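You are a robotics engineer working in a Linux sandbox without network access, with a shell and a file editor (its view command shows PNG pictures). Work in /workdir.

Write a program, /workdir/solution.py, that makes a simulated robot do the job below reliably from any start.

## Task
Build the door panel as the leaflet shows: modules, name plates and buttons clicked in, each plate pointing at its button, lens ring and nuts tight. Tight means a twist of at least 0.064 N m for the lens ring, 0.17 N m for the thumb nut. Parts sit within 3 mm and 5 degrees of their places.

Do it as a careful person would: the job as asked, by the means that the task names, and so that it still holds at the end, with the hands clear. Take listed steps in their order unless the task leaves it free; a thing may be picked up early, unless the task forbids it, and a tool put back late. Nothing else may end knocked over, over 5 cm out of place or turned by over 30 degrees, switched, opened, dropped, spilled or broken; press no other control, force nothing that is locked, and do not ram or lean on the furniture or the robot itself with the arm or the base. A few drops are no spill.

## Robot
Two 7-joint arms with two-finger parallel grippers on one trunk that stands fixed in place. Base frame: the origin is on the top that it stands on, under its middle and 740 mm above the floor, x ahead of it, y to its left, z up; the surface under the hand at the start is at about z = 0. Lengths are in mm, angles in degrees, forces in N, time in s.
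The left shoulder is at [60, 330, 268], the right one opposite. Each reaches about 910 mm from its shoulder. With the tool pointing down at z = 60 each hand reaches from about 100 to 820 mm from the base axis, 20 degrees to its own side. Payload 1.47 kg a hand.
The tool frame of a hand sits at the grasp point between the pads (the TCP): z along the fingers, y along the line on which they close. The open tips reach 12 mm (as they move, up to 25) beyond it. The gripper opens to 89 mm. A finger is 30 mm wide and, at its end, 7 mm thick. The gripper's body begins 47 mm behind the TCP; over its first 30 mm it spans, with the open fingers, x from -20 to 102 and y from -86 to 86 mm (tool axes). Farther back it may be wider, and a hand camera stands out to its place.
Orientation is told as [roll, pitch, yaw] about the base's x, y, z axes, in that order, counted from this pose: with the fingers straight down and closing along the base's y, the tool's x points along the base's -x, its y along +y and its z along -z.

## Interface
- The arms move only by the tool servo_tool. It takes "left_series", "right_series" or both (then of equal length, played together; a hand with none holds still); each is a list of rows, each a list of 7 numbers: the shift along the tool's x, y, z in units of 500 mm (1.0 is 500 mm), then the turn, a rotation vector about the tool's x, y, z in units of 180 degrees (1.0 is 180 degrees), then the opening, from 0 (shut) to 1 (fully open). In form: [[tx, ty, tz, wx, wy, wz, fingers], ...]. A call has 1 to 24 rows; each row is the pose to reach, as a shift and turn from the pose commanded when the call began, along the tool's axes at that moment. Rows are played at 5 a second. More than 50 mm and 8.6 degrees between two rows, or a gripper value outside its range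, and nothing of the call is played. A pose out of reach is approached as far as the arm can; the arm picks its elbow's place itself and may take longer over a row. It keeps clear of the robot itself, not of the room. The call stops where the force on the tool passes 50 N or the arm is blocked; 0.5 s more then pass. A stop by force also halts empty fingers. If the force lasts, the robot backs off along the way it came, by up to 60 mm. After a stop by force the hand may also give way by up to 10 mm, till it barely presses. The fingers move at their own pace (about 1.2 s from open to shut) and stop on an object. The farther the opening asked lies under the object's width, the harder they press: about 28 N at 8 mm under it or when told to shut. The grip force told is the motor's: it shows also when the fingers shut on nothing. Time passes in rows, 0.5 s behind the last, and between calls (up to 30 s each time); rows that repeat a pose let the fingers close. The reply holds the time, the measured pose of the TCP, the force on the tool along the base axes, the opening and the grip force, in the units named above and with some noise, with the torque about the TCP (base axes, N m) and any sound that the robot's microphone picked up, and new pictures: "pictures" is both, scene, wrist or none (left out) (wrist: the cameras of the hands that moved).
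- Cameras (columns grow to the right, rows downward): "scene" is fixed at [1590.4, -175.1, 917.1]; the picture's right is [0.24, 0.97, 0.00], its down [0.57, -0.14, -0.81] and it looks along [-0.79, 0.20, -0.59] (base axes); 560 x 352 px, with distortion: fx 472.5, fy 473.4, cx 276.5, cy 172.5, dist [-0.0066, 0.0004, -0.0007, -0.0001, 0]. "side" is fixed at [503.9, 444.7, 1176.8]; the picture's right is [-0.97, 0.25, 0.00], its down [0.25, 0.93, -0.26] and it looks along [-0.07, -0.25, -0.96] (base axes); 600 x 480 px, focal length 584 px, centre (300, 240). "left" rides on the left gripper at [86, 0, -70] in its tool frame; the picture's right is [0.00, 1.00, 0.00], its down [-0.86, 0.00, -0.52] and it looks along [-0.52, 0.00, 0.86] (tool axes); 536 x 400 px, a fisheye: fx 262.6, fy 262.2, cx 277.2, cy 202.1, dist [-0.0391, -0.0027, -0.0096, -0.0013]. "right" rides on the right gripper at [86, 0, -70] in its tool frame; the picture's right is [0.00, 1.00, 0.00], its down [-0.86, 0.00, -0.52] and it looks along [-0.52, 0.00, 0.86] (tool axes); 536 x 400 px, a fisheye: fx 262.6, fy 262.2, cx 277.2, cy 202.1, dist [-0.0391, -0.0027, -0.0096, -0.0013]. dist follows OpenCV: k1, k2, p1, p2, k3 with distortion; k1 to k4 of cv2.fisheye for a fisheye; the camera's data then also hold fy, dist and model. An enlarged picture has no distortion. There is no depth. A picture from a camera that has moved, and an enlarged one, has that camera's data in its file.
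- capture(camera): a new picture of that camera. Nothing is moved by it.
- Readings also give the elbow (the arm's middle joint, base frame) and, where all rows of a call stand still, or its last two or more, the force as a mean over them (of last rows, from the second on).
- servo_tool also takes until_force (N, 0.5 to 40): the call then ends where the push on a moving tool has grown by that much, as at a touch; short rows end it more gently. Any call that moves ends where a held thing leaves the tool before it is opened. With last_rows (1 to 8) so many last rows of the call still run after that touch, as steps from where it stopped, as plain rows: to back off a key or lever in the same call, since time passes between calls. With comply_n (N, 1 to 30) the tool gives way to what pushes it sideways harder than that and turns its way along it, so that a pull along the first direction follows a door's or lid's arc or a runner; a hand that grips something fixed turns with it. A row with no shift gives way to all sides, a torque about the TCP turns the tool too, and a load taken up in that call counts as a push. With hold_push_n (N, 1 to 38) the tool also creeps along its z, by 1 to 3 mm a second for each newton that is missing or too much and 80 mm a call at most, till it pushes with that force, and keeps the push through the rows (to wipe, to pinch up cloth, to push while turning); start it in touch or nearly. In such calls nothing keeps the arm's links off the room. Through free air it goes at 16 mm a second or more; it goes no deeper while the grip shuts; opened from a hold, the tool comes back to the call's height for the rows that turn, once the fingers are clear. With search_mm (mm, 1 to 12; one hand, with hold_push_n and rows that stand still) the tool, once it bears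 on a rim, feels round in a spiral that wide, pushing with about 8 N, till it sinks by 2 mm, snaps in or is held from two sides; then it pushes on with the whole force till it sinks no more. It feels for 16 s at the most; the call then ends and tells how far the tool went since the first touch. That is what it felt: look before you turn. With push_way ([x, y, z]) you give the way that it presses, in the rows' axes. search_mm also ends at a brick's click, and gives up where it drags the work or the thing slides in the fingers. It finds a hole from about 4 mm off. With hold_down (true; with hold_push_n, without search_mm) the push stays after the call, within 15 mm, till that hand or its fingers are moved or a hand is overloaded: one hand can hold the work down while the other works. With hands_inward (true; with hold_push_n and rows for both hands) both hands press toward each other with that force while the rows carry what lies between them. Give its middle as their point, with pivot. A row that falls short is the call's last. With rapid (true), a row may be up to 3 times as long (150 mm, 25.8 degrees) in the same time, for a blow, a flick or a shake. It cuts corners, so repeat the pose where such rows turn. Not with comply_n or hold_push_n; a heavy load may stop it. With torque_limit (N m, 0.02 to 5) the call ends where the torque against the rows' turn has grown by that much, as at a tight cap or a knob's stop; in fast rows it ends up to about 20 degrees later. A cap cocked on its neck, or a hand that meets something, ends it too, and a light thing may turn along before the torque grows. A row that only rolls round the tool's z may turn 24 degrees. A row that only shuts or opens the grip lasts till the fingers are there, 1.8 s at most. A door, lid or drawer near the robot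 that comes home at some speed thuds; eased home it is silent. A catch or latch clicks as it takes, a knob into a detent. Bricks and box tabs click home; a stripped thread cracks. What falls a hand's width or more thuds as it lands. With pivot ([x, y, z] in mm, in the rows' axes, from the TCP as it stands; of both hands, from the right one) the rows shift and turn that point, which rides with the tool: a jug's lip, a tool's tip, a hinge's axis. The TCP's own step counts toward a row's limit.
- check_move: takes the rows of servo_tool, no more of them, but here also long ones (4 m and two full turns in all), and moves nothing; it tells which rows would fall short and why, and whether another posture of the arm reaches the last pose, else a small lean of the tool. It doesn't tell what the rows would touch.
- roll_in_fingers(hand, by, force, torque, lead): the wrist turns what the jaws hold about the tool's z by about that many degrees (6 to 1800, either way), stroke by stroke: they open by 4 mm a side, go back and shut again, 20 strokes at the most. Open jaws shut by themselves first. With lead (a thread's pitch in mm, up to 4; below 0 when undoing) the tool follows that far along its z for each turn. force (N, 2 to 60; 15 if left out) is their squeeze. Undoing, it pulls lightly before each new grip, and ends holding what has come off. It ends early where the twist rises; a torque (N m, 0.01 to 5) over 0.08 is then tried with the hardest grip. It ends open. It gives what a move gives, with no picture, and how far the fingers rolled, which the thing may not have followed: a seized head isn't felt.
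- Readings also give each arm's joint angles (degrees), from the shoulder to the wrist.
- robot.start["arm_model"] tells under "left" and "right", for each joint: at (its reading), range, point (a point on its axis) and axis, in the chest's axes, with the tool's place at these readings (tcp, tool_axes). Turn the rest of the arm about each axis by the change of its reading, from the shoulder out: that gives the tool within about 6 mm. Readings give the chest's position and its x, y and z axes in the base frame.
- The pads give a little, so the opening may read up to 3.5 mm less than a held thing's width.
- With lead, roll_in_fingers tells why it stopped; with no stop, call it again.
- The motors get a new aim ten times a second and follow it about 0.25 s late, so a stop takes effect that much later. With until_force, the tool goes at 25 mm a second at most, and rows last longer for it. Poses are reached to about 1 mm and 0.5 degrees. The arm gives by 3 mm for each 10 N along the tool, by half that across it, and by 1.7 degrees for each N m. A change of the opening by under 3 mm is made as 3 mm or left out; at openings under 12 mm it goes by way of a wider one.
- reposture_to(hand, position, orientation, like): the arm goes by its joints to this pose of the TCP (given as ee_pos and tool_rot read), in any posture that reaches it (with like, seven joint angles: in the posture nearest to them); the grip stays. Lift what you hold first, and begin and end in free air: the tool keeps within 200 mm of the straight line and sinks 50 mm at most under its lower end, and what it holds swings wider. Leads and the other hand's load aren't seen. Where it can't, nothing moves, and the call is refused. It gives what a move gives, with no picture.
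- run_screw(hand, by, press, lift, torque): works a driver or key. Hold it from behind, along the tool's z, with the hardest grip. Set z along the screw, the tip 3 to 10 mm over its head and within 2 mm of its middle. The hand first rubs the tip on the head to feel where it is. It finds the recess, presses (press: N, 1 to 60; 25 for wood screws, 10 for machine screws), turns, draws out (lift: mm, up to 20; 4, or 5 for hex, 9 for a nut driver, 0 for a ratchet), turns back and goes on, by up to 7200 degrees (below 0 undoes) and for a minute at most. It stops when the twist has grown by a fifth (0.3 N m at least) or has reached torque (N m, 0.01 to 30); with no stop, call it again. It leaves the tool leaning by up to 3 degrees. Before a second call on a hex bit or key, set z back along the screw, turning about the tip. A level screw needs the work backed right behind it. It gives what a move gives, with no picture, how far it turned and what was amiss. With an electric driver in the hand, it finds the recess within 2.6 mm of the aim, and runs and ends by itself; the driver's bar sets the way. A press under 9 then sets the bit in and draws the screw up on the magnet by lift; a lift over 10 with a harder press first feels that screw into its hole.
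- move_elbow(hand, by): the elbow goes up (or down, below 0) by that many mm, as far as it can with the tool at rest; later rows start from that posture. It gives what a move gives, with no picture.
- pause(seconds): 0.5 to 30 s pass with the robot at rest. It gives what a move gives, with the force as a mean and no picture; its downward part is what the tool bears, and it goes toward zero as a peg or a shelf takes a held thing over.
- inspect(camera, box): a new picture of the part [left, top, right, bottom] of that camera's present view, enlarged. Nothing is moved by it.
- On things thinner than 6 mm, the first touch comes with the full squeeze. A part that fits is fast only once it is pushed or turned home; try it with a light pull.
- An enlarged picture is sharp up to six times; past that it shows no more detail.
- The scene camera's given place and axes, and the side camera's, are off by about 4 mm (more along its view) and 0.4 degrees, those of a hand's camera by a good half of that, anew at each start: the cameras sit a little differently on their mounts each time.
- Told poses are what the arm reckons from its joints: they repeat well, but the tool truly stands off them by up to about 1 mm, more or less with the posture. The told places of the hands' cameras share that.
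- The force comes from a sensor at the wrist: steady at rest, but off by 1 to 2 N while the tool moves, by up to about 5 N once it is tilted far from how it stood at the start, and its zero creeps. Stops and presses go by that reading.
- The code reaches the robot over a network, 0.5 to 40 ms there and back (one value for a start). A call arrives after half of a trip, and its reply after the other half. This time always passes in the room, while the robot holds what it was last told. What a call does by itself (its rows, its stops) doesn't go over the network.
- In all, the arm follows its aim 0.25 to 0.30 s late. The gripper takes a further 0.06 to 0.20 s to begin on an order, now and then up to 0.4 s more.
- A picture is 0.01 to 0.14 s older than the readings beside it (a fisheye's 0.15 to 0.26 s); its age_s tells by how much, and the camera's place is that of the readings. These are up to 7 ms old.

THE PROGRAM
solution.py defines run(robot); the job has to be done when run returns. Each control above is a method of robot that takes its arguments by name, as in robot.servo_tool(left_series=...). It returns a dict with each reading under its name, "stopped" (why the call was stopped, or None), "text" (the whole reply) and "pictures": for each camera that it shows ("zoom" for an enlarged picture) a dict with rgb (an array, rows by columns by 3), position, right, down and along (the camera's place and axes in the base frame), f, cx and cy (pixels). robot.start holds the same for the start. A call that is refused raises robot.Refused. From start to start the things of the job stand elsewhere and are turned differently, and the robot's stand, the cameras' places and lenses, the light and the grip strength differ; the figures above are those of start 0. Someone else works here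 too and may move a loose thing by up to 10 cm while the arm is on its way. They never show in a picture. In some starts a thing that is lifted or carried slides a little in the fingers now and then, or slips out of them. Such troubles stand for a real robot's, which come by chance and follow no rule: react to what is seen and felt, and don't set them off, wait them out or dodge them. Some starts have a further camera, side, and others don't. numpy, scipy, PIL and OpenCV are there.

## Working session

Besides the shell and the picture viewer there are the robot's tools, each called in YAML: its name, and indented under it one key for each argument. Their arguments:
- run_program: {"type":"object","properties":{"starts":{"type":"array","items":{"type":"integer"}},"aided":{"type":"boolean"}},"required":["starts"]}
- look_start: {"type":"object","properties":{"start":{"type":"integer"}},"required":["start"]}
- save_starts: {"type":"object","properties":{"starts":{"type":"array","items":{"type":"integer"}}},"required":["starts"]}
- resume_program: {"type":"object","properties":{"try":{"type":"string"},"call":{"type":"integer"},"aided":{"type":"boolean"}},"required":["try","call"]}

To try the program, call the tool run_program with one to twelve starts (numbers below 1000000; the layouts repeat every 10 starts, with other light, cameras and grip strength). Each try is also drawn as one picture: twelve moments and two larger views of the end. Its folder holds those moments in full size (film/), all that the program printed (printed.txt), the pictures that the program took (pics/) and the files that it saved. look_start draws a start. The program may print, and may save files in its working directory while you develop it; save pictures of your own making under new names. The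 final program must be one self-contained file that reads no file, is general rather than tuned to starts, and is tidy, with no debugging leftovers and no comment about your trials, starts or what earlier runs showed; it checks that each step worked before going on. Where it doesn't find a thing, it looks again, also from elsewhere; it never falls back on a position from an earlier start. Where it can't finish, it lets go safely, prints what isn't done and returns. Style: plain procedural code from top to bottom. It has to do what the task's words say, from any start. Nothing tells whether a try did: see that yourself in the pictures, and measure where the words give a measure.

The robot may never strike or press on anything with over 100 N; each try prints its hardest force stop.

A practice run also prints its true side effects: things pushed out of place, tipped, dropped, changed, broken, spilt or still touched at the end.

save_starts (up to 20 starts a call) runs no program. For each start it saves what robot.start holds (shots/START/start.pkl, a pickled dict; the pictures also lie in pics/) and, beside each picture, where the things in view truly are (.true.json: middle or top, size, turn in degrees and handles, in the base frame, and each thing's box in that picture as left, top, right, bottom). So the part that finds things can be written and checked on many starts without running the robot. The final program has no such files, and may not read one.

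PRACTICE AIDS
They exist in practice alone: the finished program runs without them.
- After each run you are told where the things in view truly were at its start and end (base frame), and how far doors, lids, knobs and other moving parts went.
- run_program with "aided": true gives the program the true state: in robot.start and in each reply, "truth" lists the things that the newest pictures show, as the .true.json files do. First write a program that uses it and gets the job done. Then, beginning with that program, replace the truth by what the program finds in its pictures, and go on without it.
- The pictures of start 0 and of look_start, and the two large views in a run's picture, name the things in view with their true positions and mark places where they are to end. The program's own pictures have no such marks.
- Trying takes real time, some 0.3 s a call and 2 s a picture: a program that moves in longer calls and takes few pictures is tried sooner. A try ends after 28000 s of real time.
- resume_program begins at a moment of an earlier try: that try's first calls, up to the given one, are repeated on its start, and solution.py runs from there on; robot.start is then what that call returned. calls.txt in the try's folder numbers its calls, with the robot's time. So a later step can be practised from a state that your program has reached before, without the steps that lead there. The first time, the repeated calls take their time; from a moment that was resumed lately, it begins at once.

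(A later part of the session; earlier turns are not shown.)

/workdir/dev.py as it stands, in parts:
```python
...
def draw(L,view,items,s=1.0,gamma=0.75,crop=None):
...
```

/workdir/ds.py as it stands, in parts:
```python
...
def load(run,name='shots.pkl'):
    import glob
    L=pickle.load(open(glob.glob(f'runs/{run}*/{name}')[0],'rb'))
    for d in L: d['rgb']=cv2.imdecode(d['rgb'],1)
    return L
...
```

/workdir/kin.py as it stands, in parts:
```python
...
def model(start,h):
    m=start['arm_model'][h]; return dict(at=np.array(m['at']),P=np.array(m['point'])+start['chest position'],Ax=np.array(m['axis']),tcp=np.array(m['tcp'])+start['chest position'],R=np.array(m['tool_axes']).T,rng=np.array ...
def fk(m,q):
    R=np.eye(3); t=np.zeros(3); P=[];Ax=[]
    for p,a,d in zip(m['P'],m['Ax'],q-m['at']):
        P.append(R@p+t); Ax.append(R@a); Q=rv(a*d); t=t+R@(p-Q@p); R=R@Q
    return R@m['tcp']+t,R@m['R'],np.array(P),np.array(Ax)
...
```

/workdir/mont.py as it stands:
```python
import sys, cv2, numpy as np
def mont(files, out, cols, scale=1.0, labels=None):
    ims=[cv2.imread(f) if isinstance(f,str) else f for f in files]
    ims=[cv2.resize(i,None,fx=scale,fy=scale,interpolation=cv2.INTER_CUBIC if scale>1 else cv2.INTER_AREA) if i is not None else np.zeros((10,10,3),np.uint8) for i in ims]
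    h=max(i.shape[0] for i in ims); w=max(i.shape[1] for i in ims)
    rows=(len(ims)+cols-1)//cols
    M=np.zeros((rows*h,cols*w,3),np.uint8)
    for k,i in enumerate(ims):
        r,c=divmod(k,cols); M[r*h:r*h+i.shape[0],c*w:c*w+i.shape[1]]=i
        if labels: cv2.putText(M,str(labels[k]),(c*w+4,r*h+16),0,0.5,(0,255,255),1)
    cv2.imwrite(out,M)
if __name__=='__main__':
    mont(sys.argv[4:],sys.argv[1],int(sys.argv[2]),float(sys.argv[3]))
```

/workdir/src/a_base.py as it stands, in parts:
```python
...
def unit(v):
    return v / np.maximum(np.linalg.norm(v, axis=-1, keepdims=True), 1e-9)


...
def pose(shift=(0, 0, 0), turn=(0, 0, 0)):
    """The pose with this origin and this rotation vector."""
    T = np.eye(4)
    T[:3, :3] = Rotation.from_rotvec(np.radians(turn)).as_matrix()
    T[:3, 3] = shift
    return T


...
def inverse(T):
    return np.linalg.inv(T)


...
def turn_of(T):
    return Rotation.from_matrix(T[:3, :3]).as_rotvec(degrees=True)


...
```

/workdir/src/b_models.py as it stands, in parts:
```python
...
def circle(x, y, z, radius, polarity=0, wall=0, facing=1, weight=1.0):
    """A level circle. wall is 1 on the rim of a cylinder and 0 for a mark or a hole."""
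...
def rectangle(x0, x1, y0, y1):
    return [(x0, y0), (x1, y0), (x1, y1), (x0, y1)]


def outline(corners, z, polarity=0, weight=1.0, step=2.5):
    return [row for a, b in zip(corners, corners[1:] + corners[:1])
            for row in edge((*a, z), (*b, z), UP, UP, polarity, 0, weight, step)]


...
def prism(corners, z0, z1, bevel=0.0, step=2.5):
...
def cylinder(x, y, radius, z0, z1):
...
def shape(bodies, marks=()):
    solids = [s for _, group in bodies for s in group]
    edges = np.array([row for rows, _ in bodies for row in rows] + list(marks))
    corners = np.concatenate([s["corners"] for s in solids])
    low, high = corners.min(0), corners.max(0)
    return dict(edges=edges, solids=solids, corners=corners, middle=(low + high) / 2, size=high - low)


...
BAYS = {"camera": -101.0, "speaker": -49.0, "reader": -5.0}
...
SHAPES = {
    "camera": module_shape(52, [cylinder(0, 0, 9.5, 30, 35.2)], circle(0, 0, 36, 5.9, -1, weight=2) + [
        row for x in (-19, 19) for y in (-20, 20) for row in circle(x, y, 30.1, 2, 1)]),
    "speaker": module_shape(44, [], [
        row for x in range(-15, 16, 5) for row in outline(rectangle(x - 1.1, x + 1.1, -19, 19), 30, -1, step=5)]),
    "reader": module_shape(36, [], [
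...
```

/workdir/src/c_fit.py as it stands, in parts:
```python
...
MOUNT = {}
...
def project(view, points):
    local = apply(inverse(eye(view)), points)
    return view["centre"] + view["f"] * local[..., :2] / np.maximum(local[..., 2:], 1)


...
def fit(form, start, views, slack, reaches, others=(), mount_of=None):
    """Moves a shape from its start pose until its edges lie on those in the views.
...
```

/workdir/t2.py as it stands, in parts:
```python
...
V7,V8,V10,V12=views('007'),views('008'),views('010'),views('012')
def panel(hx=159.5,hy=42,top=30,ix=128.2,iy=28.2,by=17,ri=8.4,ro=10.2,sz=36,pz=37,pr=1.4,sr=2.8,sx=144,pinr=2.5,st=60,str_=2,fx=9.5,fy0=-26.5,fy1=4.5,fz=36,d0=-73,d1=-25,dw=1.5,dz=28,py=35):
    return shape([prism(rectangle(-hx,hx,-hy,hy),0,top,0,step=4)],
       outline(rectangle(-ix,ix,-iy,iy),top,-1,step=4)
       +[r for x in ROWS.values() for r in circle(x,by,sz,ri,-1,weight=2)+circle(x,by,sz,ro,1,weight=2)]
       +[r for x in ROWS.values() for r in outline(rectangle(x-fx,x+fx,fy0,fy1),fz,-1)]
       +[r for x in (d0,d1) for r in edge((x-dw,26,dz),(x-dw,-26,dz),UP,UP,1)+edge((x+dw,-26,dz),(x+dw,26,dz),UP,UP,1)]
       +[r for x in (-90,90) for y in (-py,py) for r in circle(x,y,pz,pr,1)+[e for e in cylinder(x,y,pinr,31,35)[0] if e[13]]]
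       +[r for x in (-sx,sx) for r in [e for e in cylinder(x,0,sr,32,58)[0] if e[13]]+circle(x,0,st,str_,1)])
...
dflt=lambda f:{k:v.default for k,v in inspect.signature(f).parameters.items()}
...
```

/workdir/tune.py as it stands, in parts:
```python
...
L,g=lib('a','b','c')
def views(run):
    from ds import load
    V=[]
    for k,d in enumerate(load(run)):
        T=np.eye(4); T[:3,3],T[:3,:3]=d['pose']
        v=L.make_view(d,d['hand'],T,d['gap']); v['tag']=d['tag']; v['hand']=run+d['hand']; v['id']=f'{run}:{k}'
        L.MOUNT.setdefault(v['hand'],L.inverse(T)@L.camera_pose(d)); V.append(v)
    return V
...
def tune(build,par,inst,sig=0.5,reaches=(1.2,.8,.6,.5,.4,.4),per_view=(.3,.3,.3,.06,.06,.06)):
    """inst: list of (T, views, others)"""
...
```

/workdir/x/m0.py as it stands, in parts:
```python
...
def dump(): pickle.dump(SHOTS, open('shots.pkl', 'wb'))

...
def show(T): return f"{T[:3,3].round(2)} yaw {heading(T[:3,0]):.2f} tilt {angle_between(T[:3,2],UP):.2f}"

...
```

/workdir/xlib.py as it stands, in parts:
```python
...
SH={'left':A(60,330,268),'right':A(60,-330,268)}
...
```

View /workdir/v/a.png

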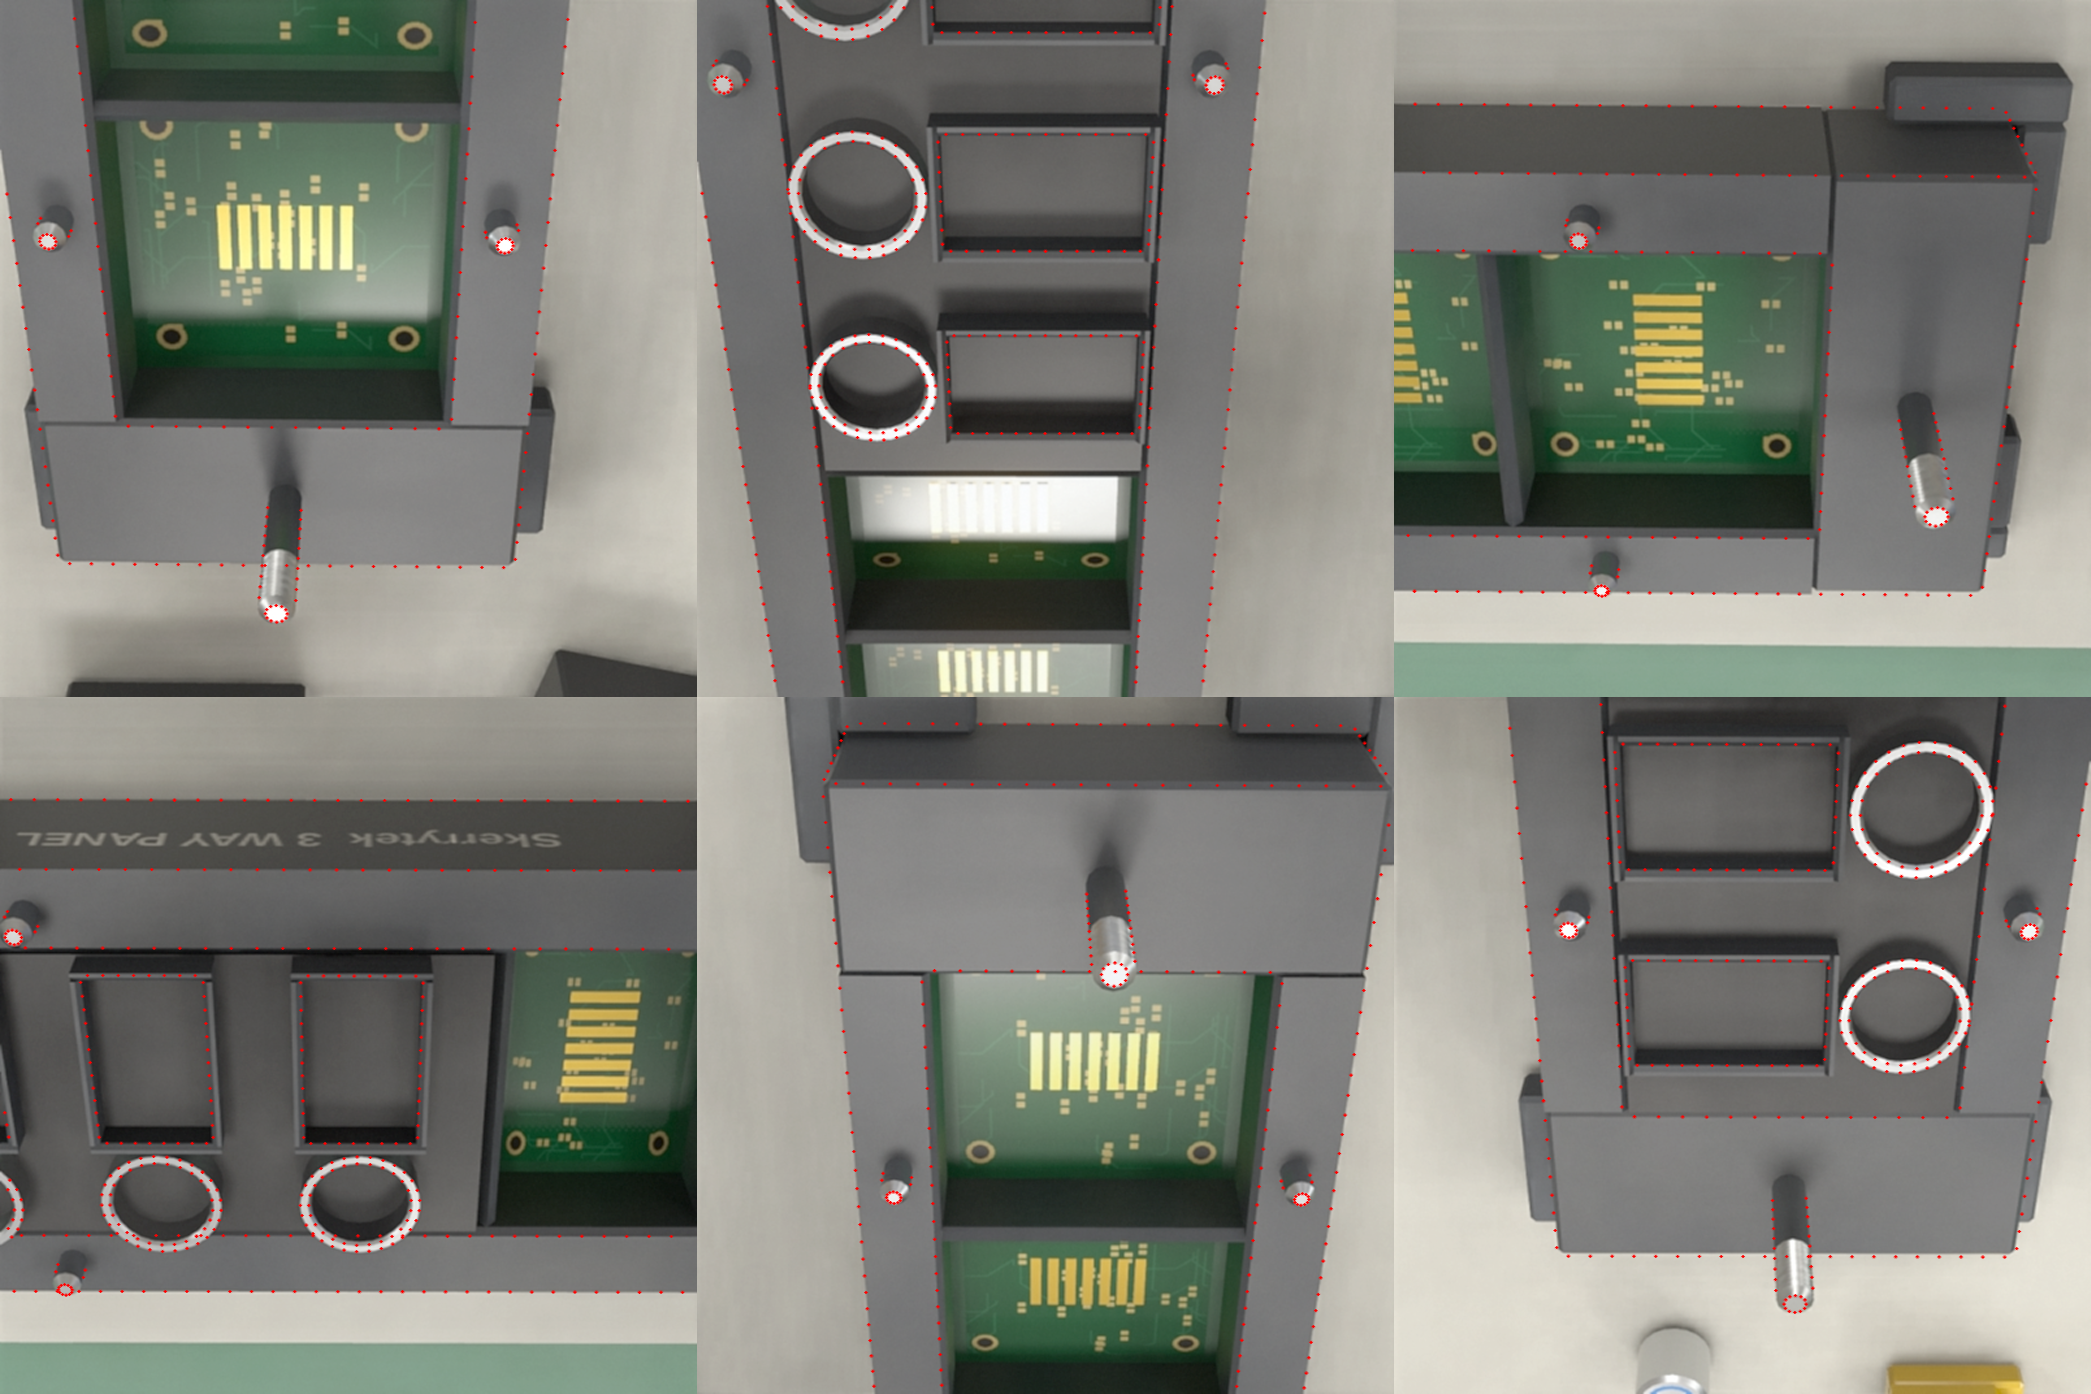

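```bash
cd /workdir && cat > t3.py <<'E'
from t2 import *
V11,V13=views('011'),views('013')
ALL=V7+V8+V10+V11+V12+V13
M=pickle.load(open('mounts.pkl','rb'))
par=dict(hx=159.3,ix=128.9,iy=28.75,by=17.2,ri=8.77,ro=10.22,pz=38.05,pr=1.22,sr=2.94,str_=1.74,st=60.1,fx=9.48,fy0=-26.55,fy1=4.95,fz=35.1,py=34.5)
F=panel(**par); P=L.pose((424.85,-.55,8),(0,0,134.9))
for v in ALL: v['hand']=v['hand'][3:]
L.MOUNT['right']=M['007right']; L.MOUNT['left']=L.MOUNT['012left'].copy(); m0=L.MOUNT['left'].copy()
vs=V12[1:5]+V13[:4]
oth=[(L.SHAPES[k]['solids'],P@L.pose((x,0,12))) for k,x in L.BAYS.items()]
T=L.fit(F,P,vs,(5,5,.1,.05,.05,2),(4,3,2,1.5,1,.7,.5,.5),oth,mount_of='left'); print(show(L,T),(L.MOUNT['left']-m0)[:3,3].round(2),L.turn_of(m0@L.inverse(L.MOUNT['left'])).round(2))
pickle.dump(L.MOUNT,open('mounts2.pkl','wb'))
def camera(hx=25.6,hy=26.6,h=29.6,br=9.4,bz=35.2,lr=5.9,lz=36,tr=8.3,lx=19,ly=20,r=2,z=30.2):
    return shape([prism(rectangle(-hx,hx,-hy,hy),0,h),cylinder(0,0,br,30,bz)],circle(0,0,lz,lr,-1,weight=2)+circle(0,0,lz,tr)+[e for x in(-lx,lx) for y in(-ly,ly) for e in circle(x,y,z,r,1)])
def speaker(hx=21.6,hy=26.6,h=29.6,pitch=5,w=1.1,l=19,z=30):
    return shape([prism(rectangle(-hx,hx,-hy,hy),0,h)],[e for k in range(-3,4) for e in outline(rectangle(k*pitch-w,k*pitch+w,-l,l),z,-1,step=5)])
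def reader(hx=17.6,hy=26.6,h=29.6,r1=4,r2=8,r3=12,w=1.1,z=30):
    return shape([prism(rectangle(-hx,hx,-hy,hy),0,h)],[e for r in(r1,r2,r3) for e in circle(0,0,z,r,-1)+circle(0,0,z,r+w,1)])
def ring(r=14.2,h=11,ri=10.3,rb=10,z0=0.1):
    return shape([cylinder(0,0,r,z0,h)],circle(0,0,h,ri,weight=1.5))
def plate(hx=8.7,hy=14.7,hb=5.8,ux=9,y0=-15,y1=8,y2=15,h=15):
    return shape([prism(rectangle(-hx,hx,-hy,hy),0,hb),prism([(-ux,y0),(ux,y0),(ux,y1),(0,y2),(-ux,y1)],6,h)])
def button(r=8,z0=.5,z1=15,r1=5,r2=5.9,r3=7,h=16):
    return shape([cylinder(0,0,r,z0,z1)],circle(0,0,h,r1)+circle(0,0,h,r2)+circle(0,0,h,r3,weight=.5))
def rail(hx=126.8,y0=-6.85,y1=6.85,hb=7.85,fx=116.8,f0=4.15,f1=6.85,h=29.85,hy=-.5,r=3.2,px=90):
    return shape([prism(rectangle(-hx,hx,y0,y1),0,hb,step=5),prism(rectangle(-fx,fx,f0,f1),8,h,step=5)],[e for x in(-px,px) for e in circle(x,hy,8,r,-1,weight=3)])
def block(x0=-15.8,x1=15.8,hy=41.8,h=19.85,ex=-25.2,e0=29.1,ez=8.3,r=3.7):
    return shape([prism(rectangle(x0,x1,-hy,hy),0,h),prism(rectangle(ex,-16,e0,hy),ez,h),prism(rectangle(ex,-16,-hy,-e0),ez,h)],circle(0,0,20,r,-1,weight=2))
def nut(r=11.3,z0=4,z1=14.3,rn=7,zn=0.1):
    return shape([cylinder(0,0,r,z0,z1),cylinder(0,0,rn,zn,4)])
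by=lambda V,t:[v for v in V if v['tag']==t]
Z=lambda x,y,z,a=0:L.pose((x,y,z),(0,0,a))
jobs=dict(camera=[(Z(580,-191.5,8,135),V7[20:23]+V8[0:1]+by(V10,'camera'))],speaker=[(Z(500,-300,0,1.5),V7[29:32]+by(V10,'speaker'))],reader=[(Z(641,-120,8,-149),V7[23:26]+by(V10,'reader'))],
 ring=[(Z(701,-214.5,8),V7[26:29]+V8[1:2]+by(V11,'ring'))],plate=[(Z(237,131,8,135),V7[47:50]+V8[4:5]),(Z(237,131,8,135),by(V12,'plate'))],button=[(Z(290,167,8),V7[44:47]+V8[5:6]),(Z(290,167,8),by(V12,'button'))],
 rail=[(Z(494,70,8,135),V7[32:38]+V8[2:4]),(Z(494,70,8,135),V13[4:8]),(Z(609,71,8,-26.1),V13[11:15])],block=[(Z(287.7,306.5,8,135),V7[38:41]),(Z(287.7,306.5,8,135),by(V13,'block'))],nut=[(Z(228.3,313.4,8),V7[41:44]),(Z(228.3,313.4,8),by(V13,'nut'))])
ims=[]
for k,J in jobs.items():
    f=globals()[k]; par=dflt(f); F=f()
    for it in range(2):
        inst=[]
        for T0,vs in J:
            rn=k in('ring','button','nut')
            T=L.fit(F,T0,vs,(3,3,2,.1,.1,.01 if rn else 2),(3,2,1.5,1,.7,.5,.5)); inst.append((T,vs,()))
            if it: print('  ',k,show(L,T))
        if it: print(k,end=': ')
        import io,contextlib
        with contextlib.redirect_stdout(io.StringIO() if not it else __import__('sys').stdout): F,obs=tune(f,par,inst)
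    ims.append(draw(L,obs[1][2],[(F,obs[1][1])],1.2))
mont(ims,'v/a.png',3)
E
python3 t3.py
```

```text
[4.24e+02 1.00e-02 7.99e+00] yaw 134.80 tilt 0.01 [ 2.06  0.14 -2.11] [ 0.26 -0.02  0.04]
   camera [ 579.97 -191.79    7.86] yaw 134.91 tilt 0.00
camera: hx=25.92(0.06), hy=26.94(0.05), h=29.39(0.17), br=9.49(0.05), bz=35.02(0.17), lr=5.80(0.04), lz=36.04(0.13), tr=8.47(0.05), lx=19.03(0.05), ly=20.05(0.05), r=1.92(0.03), z=30.03(0.14) | rms 0.066 score 0.83
   speaker [ 500.2  -300.39   -0.  ] yaw 1.48 tilt 0.00
speaker: hx=21.87(0.06), hy=26.83(0.06), h=28.71(0.24), pitch=5.00(0.01), w=1.12(0.02), l=19.01(0.07), z=30.54(0.22) | rms 0.065 score 0.83
   reader [ 641.88 -120.39    8.33] yaw -148.94 tilt 0.00
reader: hx=17.98(0.05), hy=26.98(0.06), h=28.96(0.24), r1=3.92(0.05), r2=7.93(0.04), r3=11.92(0.04), w=1.17(0.04), z=29.97(0.18) | rms 0.042 score 0.87
   ring [ 700.79 -215.15    8.09] yaw -0.00 tilt 0.00
ring: r=14.55(0.04), h=11.04(0.26), ri=10.51(0.04), rb=10.00(0.50), z0=-0.04(0.33) | rms 0.059 score 0.77
   plate [237.39 130.24   8.26] yaw 134.89 tilt 0.00
   plate [236.81 130.81   7.66] yaw 134.91 tilt 0.00
plate: hx=8.95(0.12), hy=14.91(0.09), hb=5.89(0.20), ux=9.05(0.05), y0=-15.18(0.10), y1=7.87(0.15), y2=14.89(0.14), h=15.01(0.15) | rms 0.059 score 0.72
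   button [290.78 166.39   8.3 ] yaw -0.00 tilt 0.00
   button [290.21 166.94   8.81] yaw -0.00 tilt 0.00
button: r=7.94(0.05), z0=1.01(0.28), z1=15.05(0.25), r1=4.94(0.06), r2=5.91(0.06), r3=6.93(0.08), h=16.18(0.22) | rms 0.044 score 0.70
   rail [495.17  69.4    9.41] yaw 134.91 tilt 0.00
   rail [494.12  70.19   9.17] yaw 135.01 tilt 0.01
   rail [609.41  71.04   9.44] yaw -26.19 tilt 0.01
rail: hx=126.79(0.13), y0=-6.55(0.08), y1=6.97(0.10), hb=8.26(0.19), fx=116.85(0.14), f0=4.25(0.09), f1=6.42(0.09), h=28.85(0.18), hy=-0.58(0.08), r=3.26(0.03), px=90.02(0.09) | rms 0.087 score 0.69
   block [288.76 306.03   7.95] yaw 134.82 tilt 0.00
   block [287.67 306.57   7.61] yaw 134.85 tilt 0.00
block: x0=-15.55(0.09), x1=15.83(0.09), hy=41.97(0.06), h=19.80(0.18), ex=-25.00(0.10), e0=29.02(0.10), ez=8.31(0.50), r=3.71(0.08) | rms 0.084 score 0.72
   nut [229.46 313.02   7.77] yaw -0.00 tilt 0.00
   nut [228.67 313.45   9.21] yaw 0.00 tilt 0.00
nut: r=11.40(0.07), z0=4.23(0.32), z1=14.35(0.27), rn=7.00(0.50), zn=0.10(0.50) | rms 0.109 score 0.58
```

View /workdir/v/a.png

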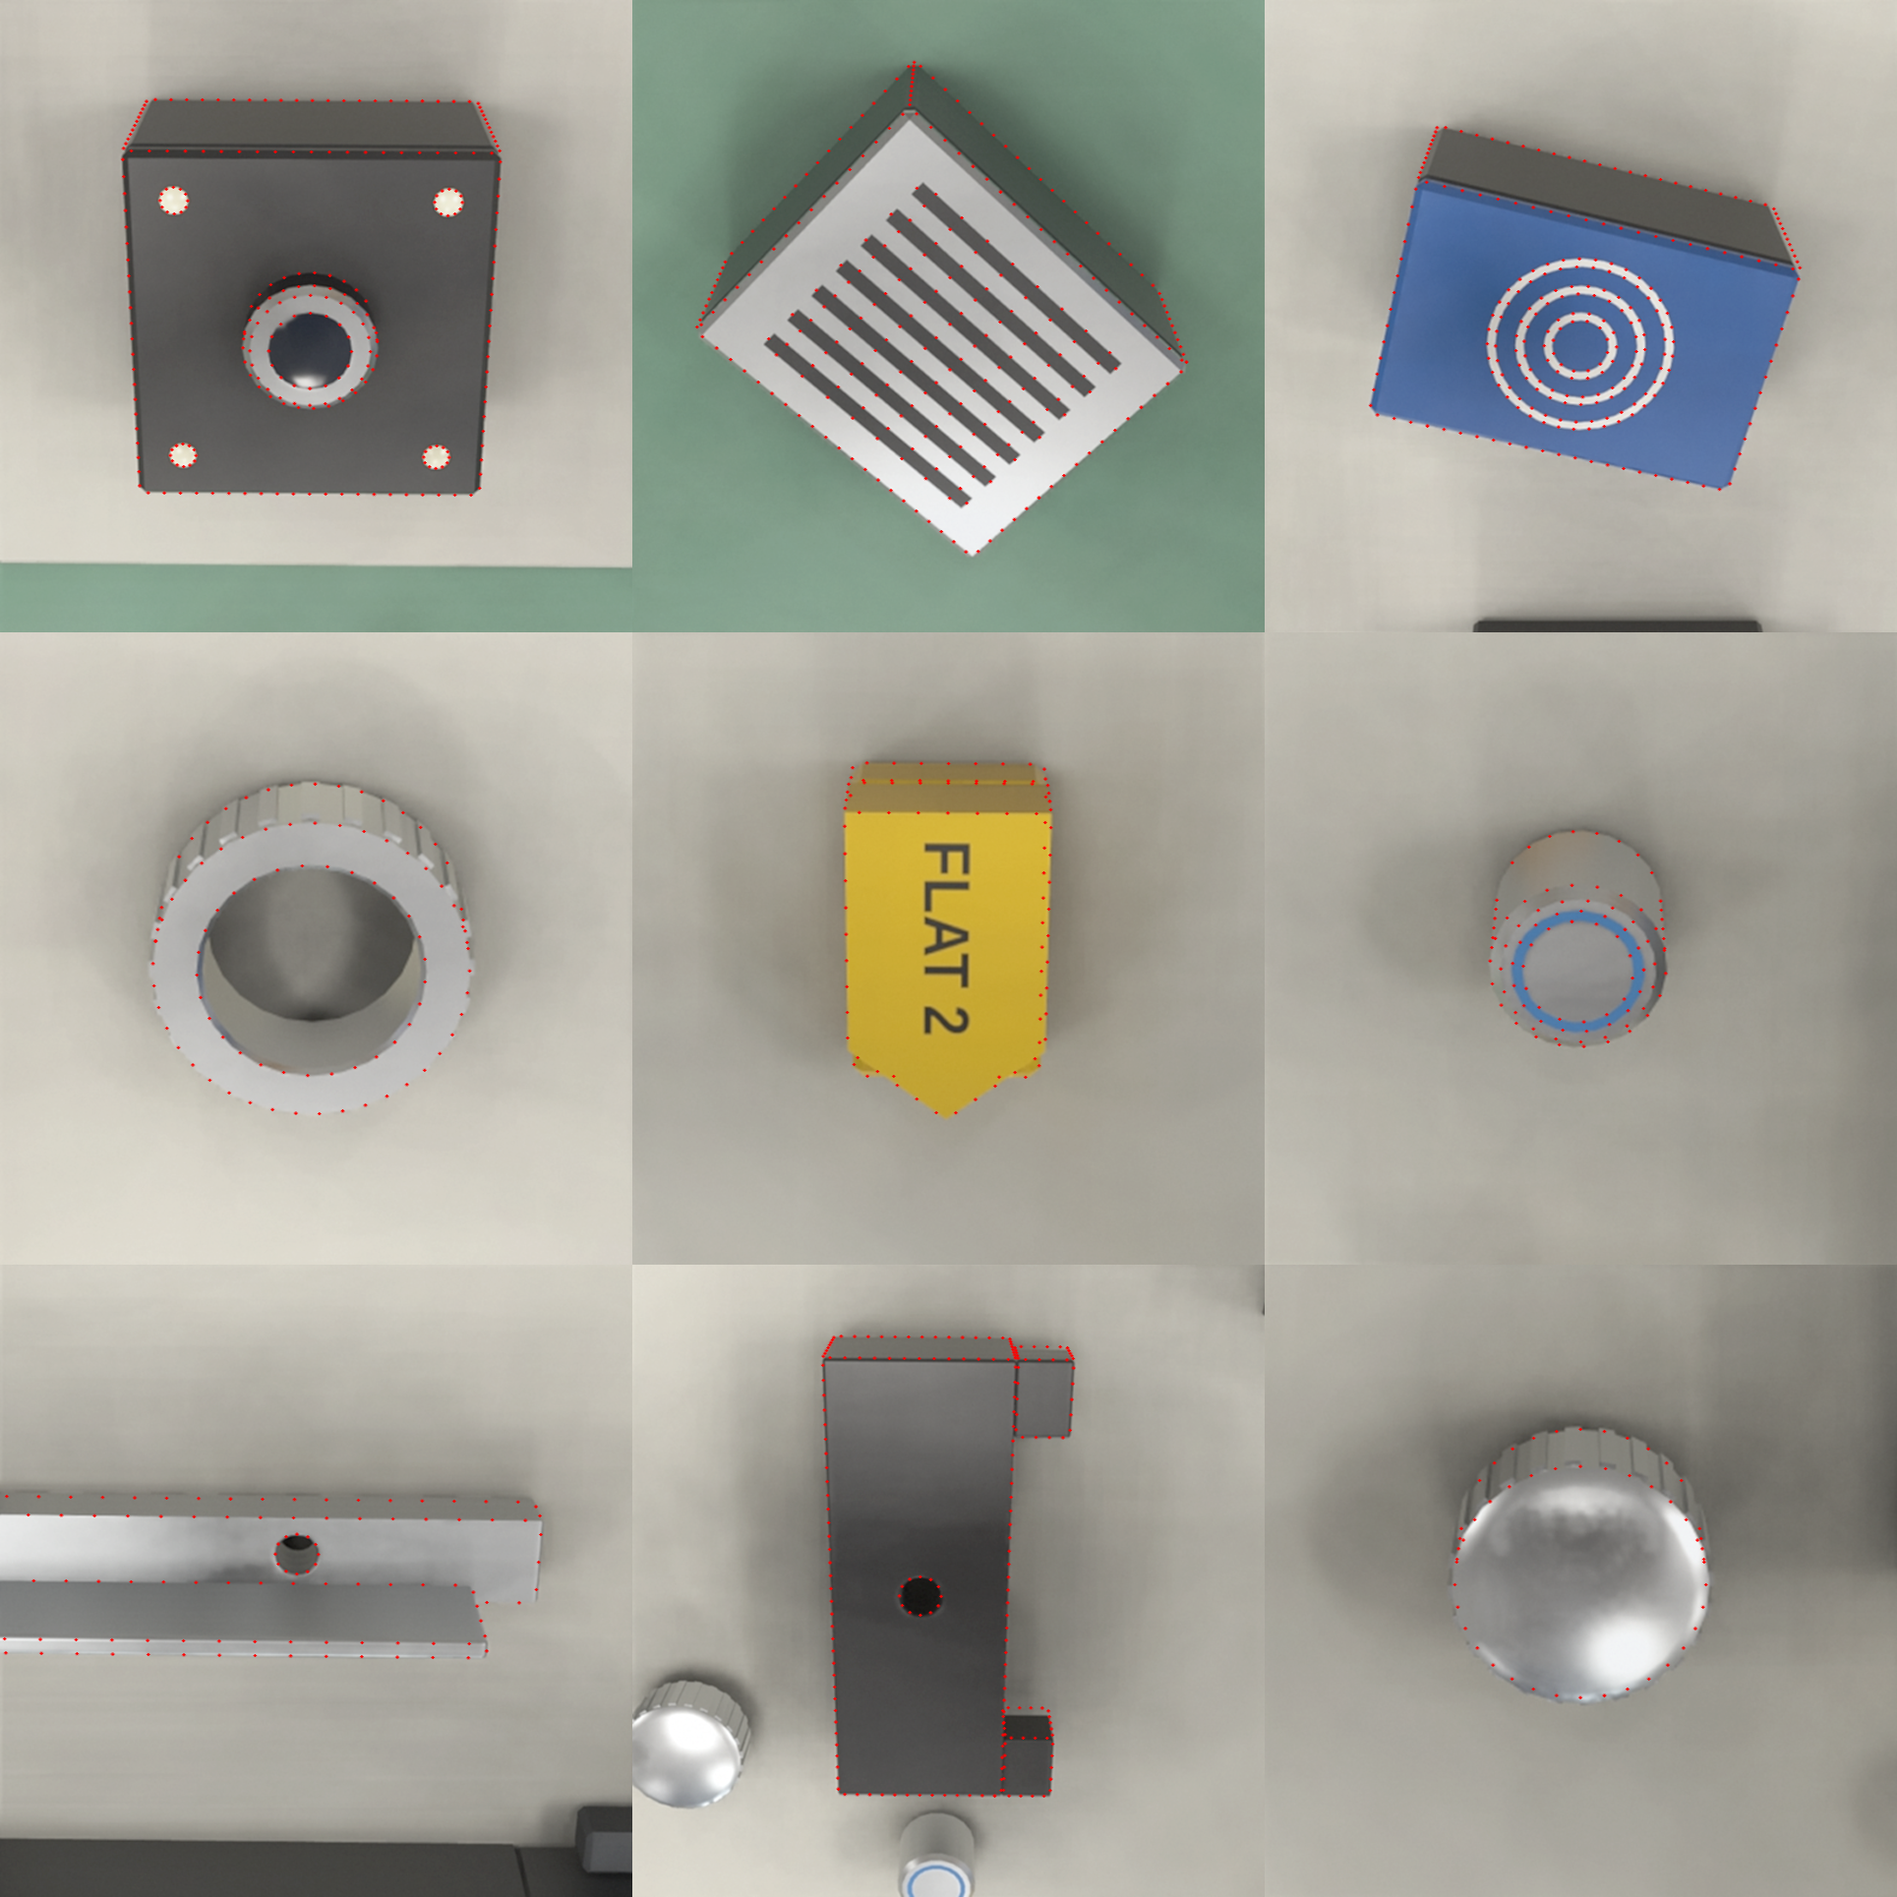

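```bash
cd /workdir && sed -i 's/hb=7.85,fx=116.8,f0=4.15/hb=9.8,fx=116.8,f0=4.15/; s/prism(rectangle(-fx,fx,f0,f1),8,h,step=5)\],\[e for x in(-px,px) for e in circle(x,hy,8,r/prism(rectangle(-fx,fx,f0,f1),fz,h,step=5)],[e for x in(-px,px) for e in circle(x,hy,hz,r/; s/r=3.2,px=90)/r=3.2,px=90,hz=10,fz=10,z0=0.2)/; s/prism(rectangle(-hx,hx,y0,y1),0,hb,step=5)/prism(rectangle(-hx,hx,y0,y1),z0,hb,step=5)/; s/ez=8.3/ez=10.4/' t3.py && sed -i "s/^for k,J in jobs.items():/for k,J in [(k,jobs[k]) for k in ('rail','block','nut')]:/; s/ims.append(draw(L,obs\[1\]\[2\],\[(F,obs\[1\]\[1\])\],1.2))/ims+=[draw(L,obs[j][2],[(F,obs[j][1])],1.2) for j in dict(rail=(0,7,6),block=(0,2),nut=(3,))[k]]/" t3.py && python3 t3.py
```

```text
[4.24e+02 1.00e-02 7.99e+00] yaw 134.80 tilt 0.01 [ 2.06  0.14 -2.11] [ 0.26 -0.02  0.04]
   rail [495.15  69.42   7.72] yaw 134.93 tilt 0.01
   rail [494.22  70.13   7.88] yaw 134.98 tilt 0.00
   rail [609.49  71.01   8.06] yaw -26.19 tilt 0.01
rail: hx=126.75(0.12), y0=-6.53(0.08), y1=6.96(0.10), hb=9.91(0.21), fx=116.84(0.15), f0=4.41(0.09), f1=6.45(0.09), h=29.85(0.21), hy=-0.60(0.08), r=3.26(0.03), px=90.03(0.09), hz=9.82(0.18), fz=9.42(0.29), z0=0.21(0.31) | rms 0.083 score 0.70
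   block [288.75 306.02   7.97] yaw 134.81 tilt 0.00
   block [287.67 306.59   7.65] yaw 134.87 tilt 0.00
block: x0=-15.56(0.09), x1=15.83(0.09), hy=41.97(0.06), h=19.76(0.18), ex=-25.04(0.10), e0=29.05(0.09), ez=10.64(0.32), r=3.71(0.08) | rms 0.085 score 0.74
   nut [229.46 313.02   7.77] yaw -0.00 tilt 0.00
   nut [228.67 313.45   9.21] yaw 0.00 tilt 0.00
nut: r=11.40(0.07), z0=4.23(0.32), z1=14.35(0.27), rn=7.00(0.50), zn=0.10(0.50) | rms 0.109 score 0.58
```

View /workdir/v/a.png

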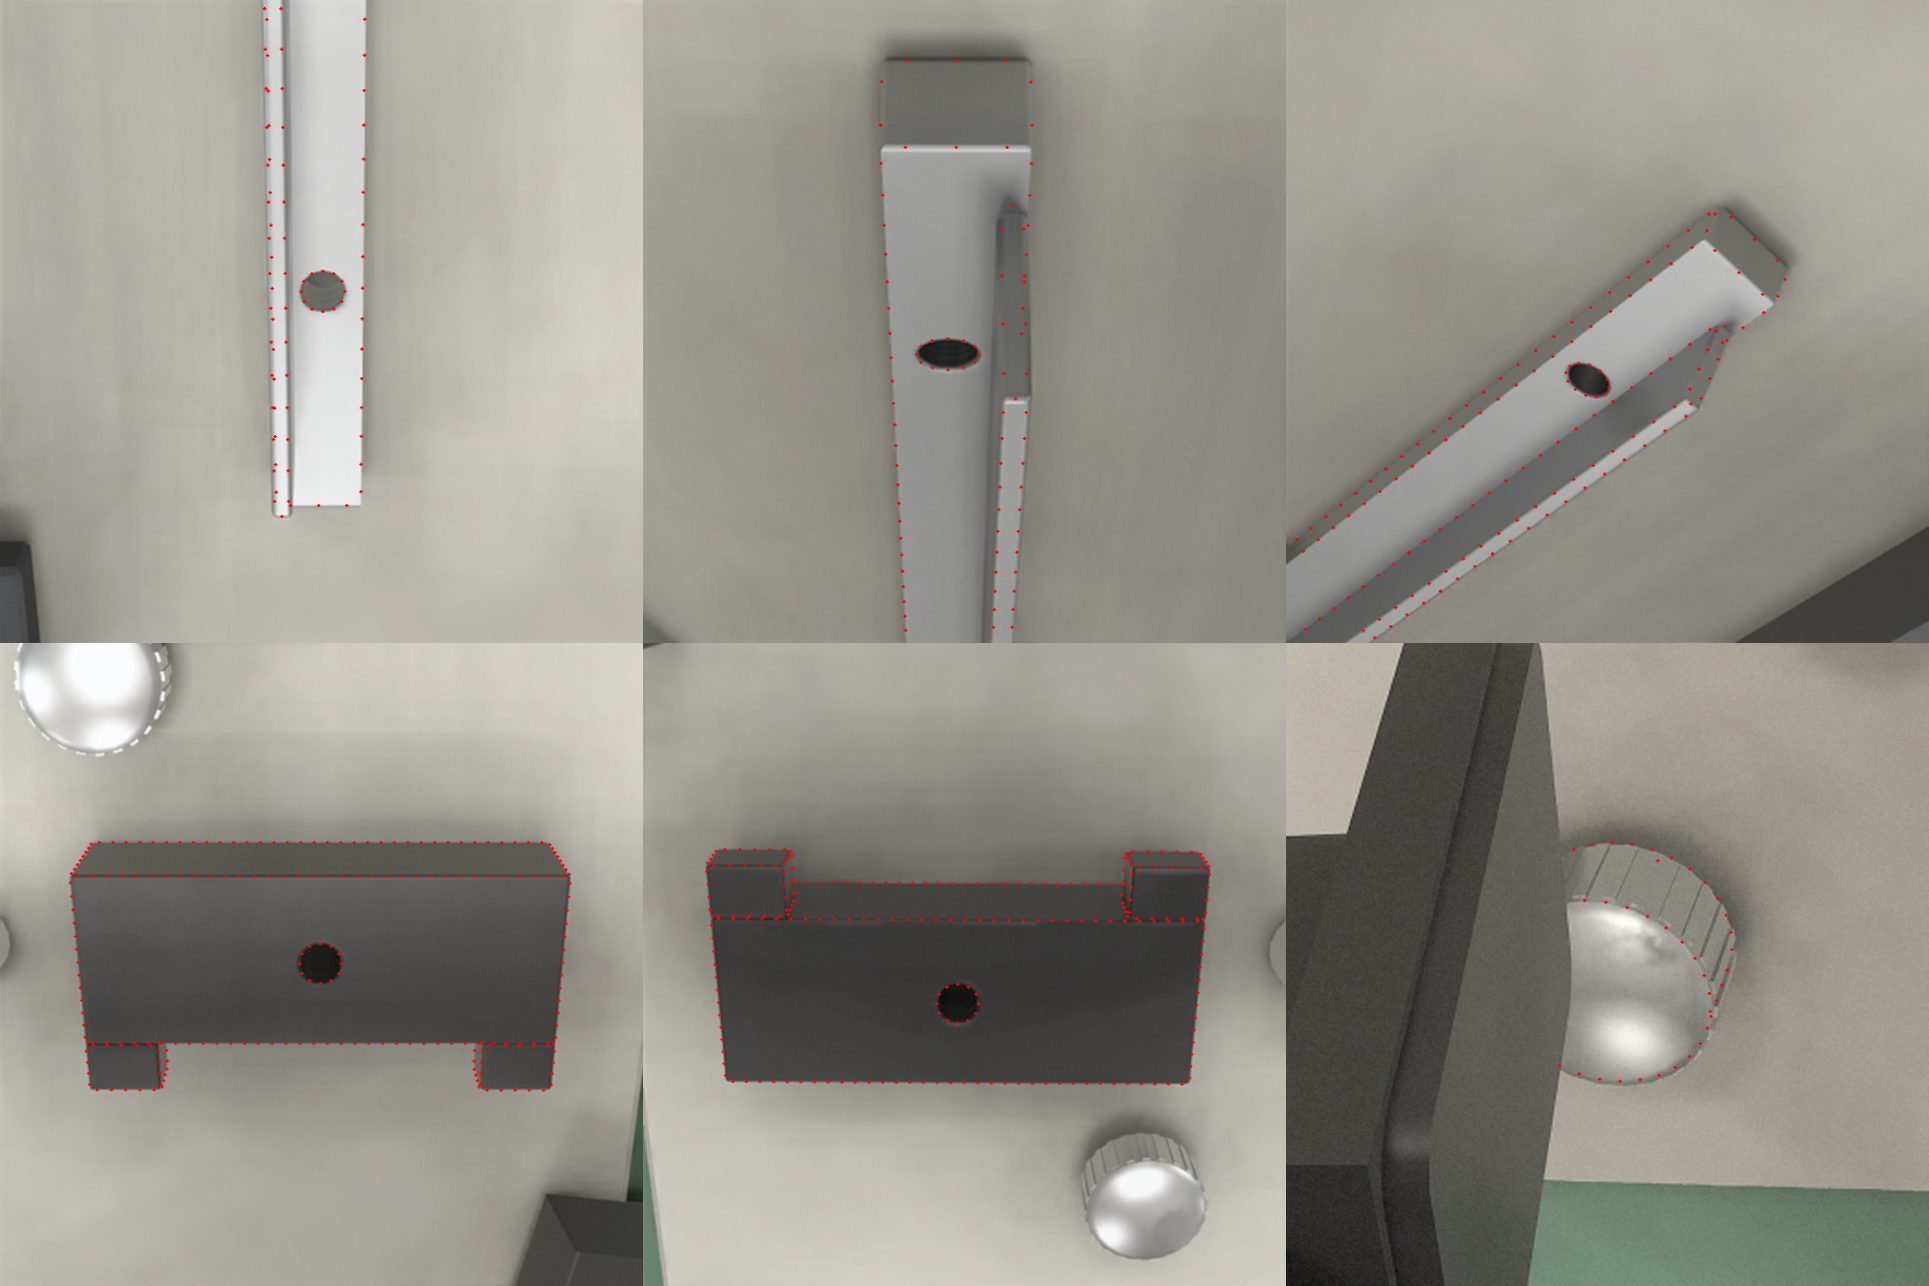

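```bash
cd /workdir
cat > t4.py <<'E'
import pickle,numpy as np,cv2
from kin import *
from mont import mont
def spheres(m,q,hand):
    x,R,P,Ax=fk(m,np.array(q,float)); S,E0,E,W,F=P[1],P[2],P[3],P[5],P[6]
    a2,a4,a5,a6=Ax[1],Ax[3],Ax[4],Ax[5]
    up=unit(E0-S); fore=a5*np.sign(a5@(W-E)); K=W-fore*(fore@(W-E)); z=R[:,2]
    s=1
    out=[]
    def seg(a,b,r,n): out.extend((a+(b-a)*t,r) for t in np.linspace(0,1,n))
    seg(S-[0,0,230],S-[0,0,100],62,3); seg(S-25*a2,S+65*a2,56,3)
    seg(S+70*a2+50*up,S+20*a2+150*up,52,3); seg(S+180*up,E0-30*up,50,2)
    seg(E+20*a4,E-60*a4,50,3); seg(E-50*a4+(K-E)*.6+50*fore,K+130*fore,46,3); seg(K+170*fore,W-60*fore,42,3)
    seg(W-45*a6,W+45*a6,42,3); seg(F-110*z,F+30*z,44,4)
    return out,x,R
if __name__=='__main__':
  ims=[]
  for s,c in((0,'scene'),(1,'scene'),(2,'scene'),(3,'scene'),(0,'side'),(1,'side')):
    d=pickle.load(open(f'shots/{s}/start.pkl','rb')); cam=d['pictures'][c]; k=2 if c=='scene' else 1.6
    im=cv2.resize(cam['rgb'][:,:,::-1],None,fx=k,fy=k,interpolation=cv2.INTER_CUBIC).copy()
    for h in SH:
        for p,r in spheres(model(d,h),d[h+'_joint angles'],h)[0]:
            u=project(cam,p)[0]; cv2.circle(im,tuple(int(a) for a in (u+.5)*k),int(k*cam['f']*r/((p-cam['position'])@cam['along'])),(0,0,255) if h=='left' else (255,0,0),1,cv2.LINE_AA)
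    ims.append(im[:700,:1000])
  mont(ims,'v/a.png',2)
E
python3 t4.py
```

```text
(no output)
```

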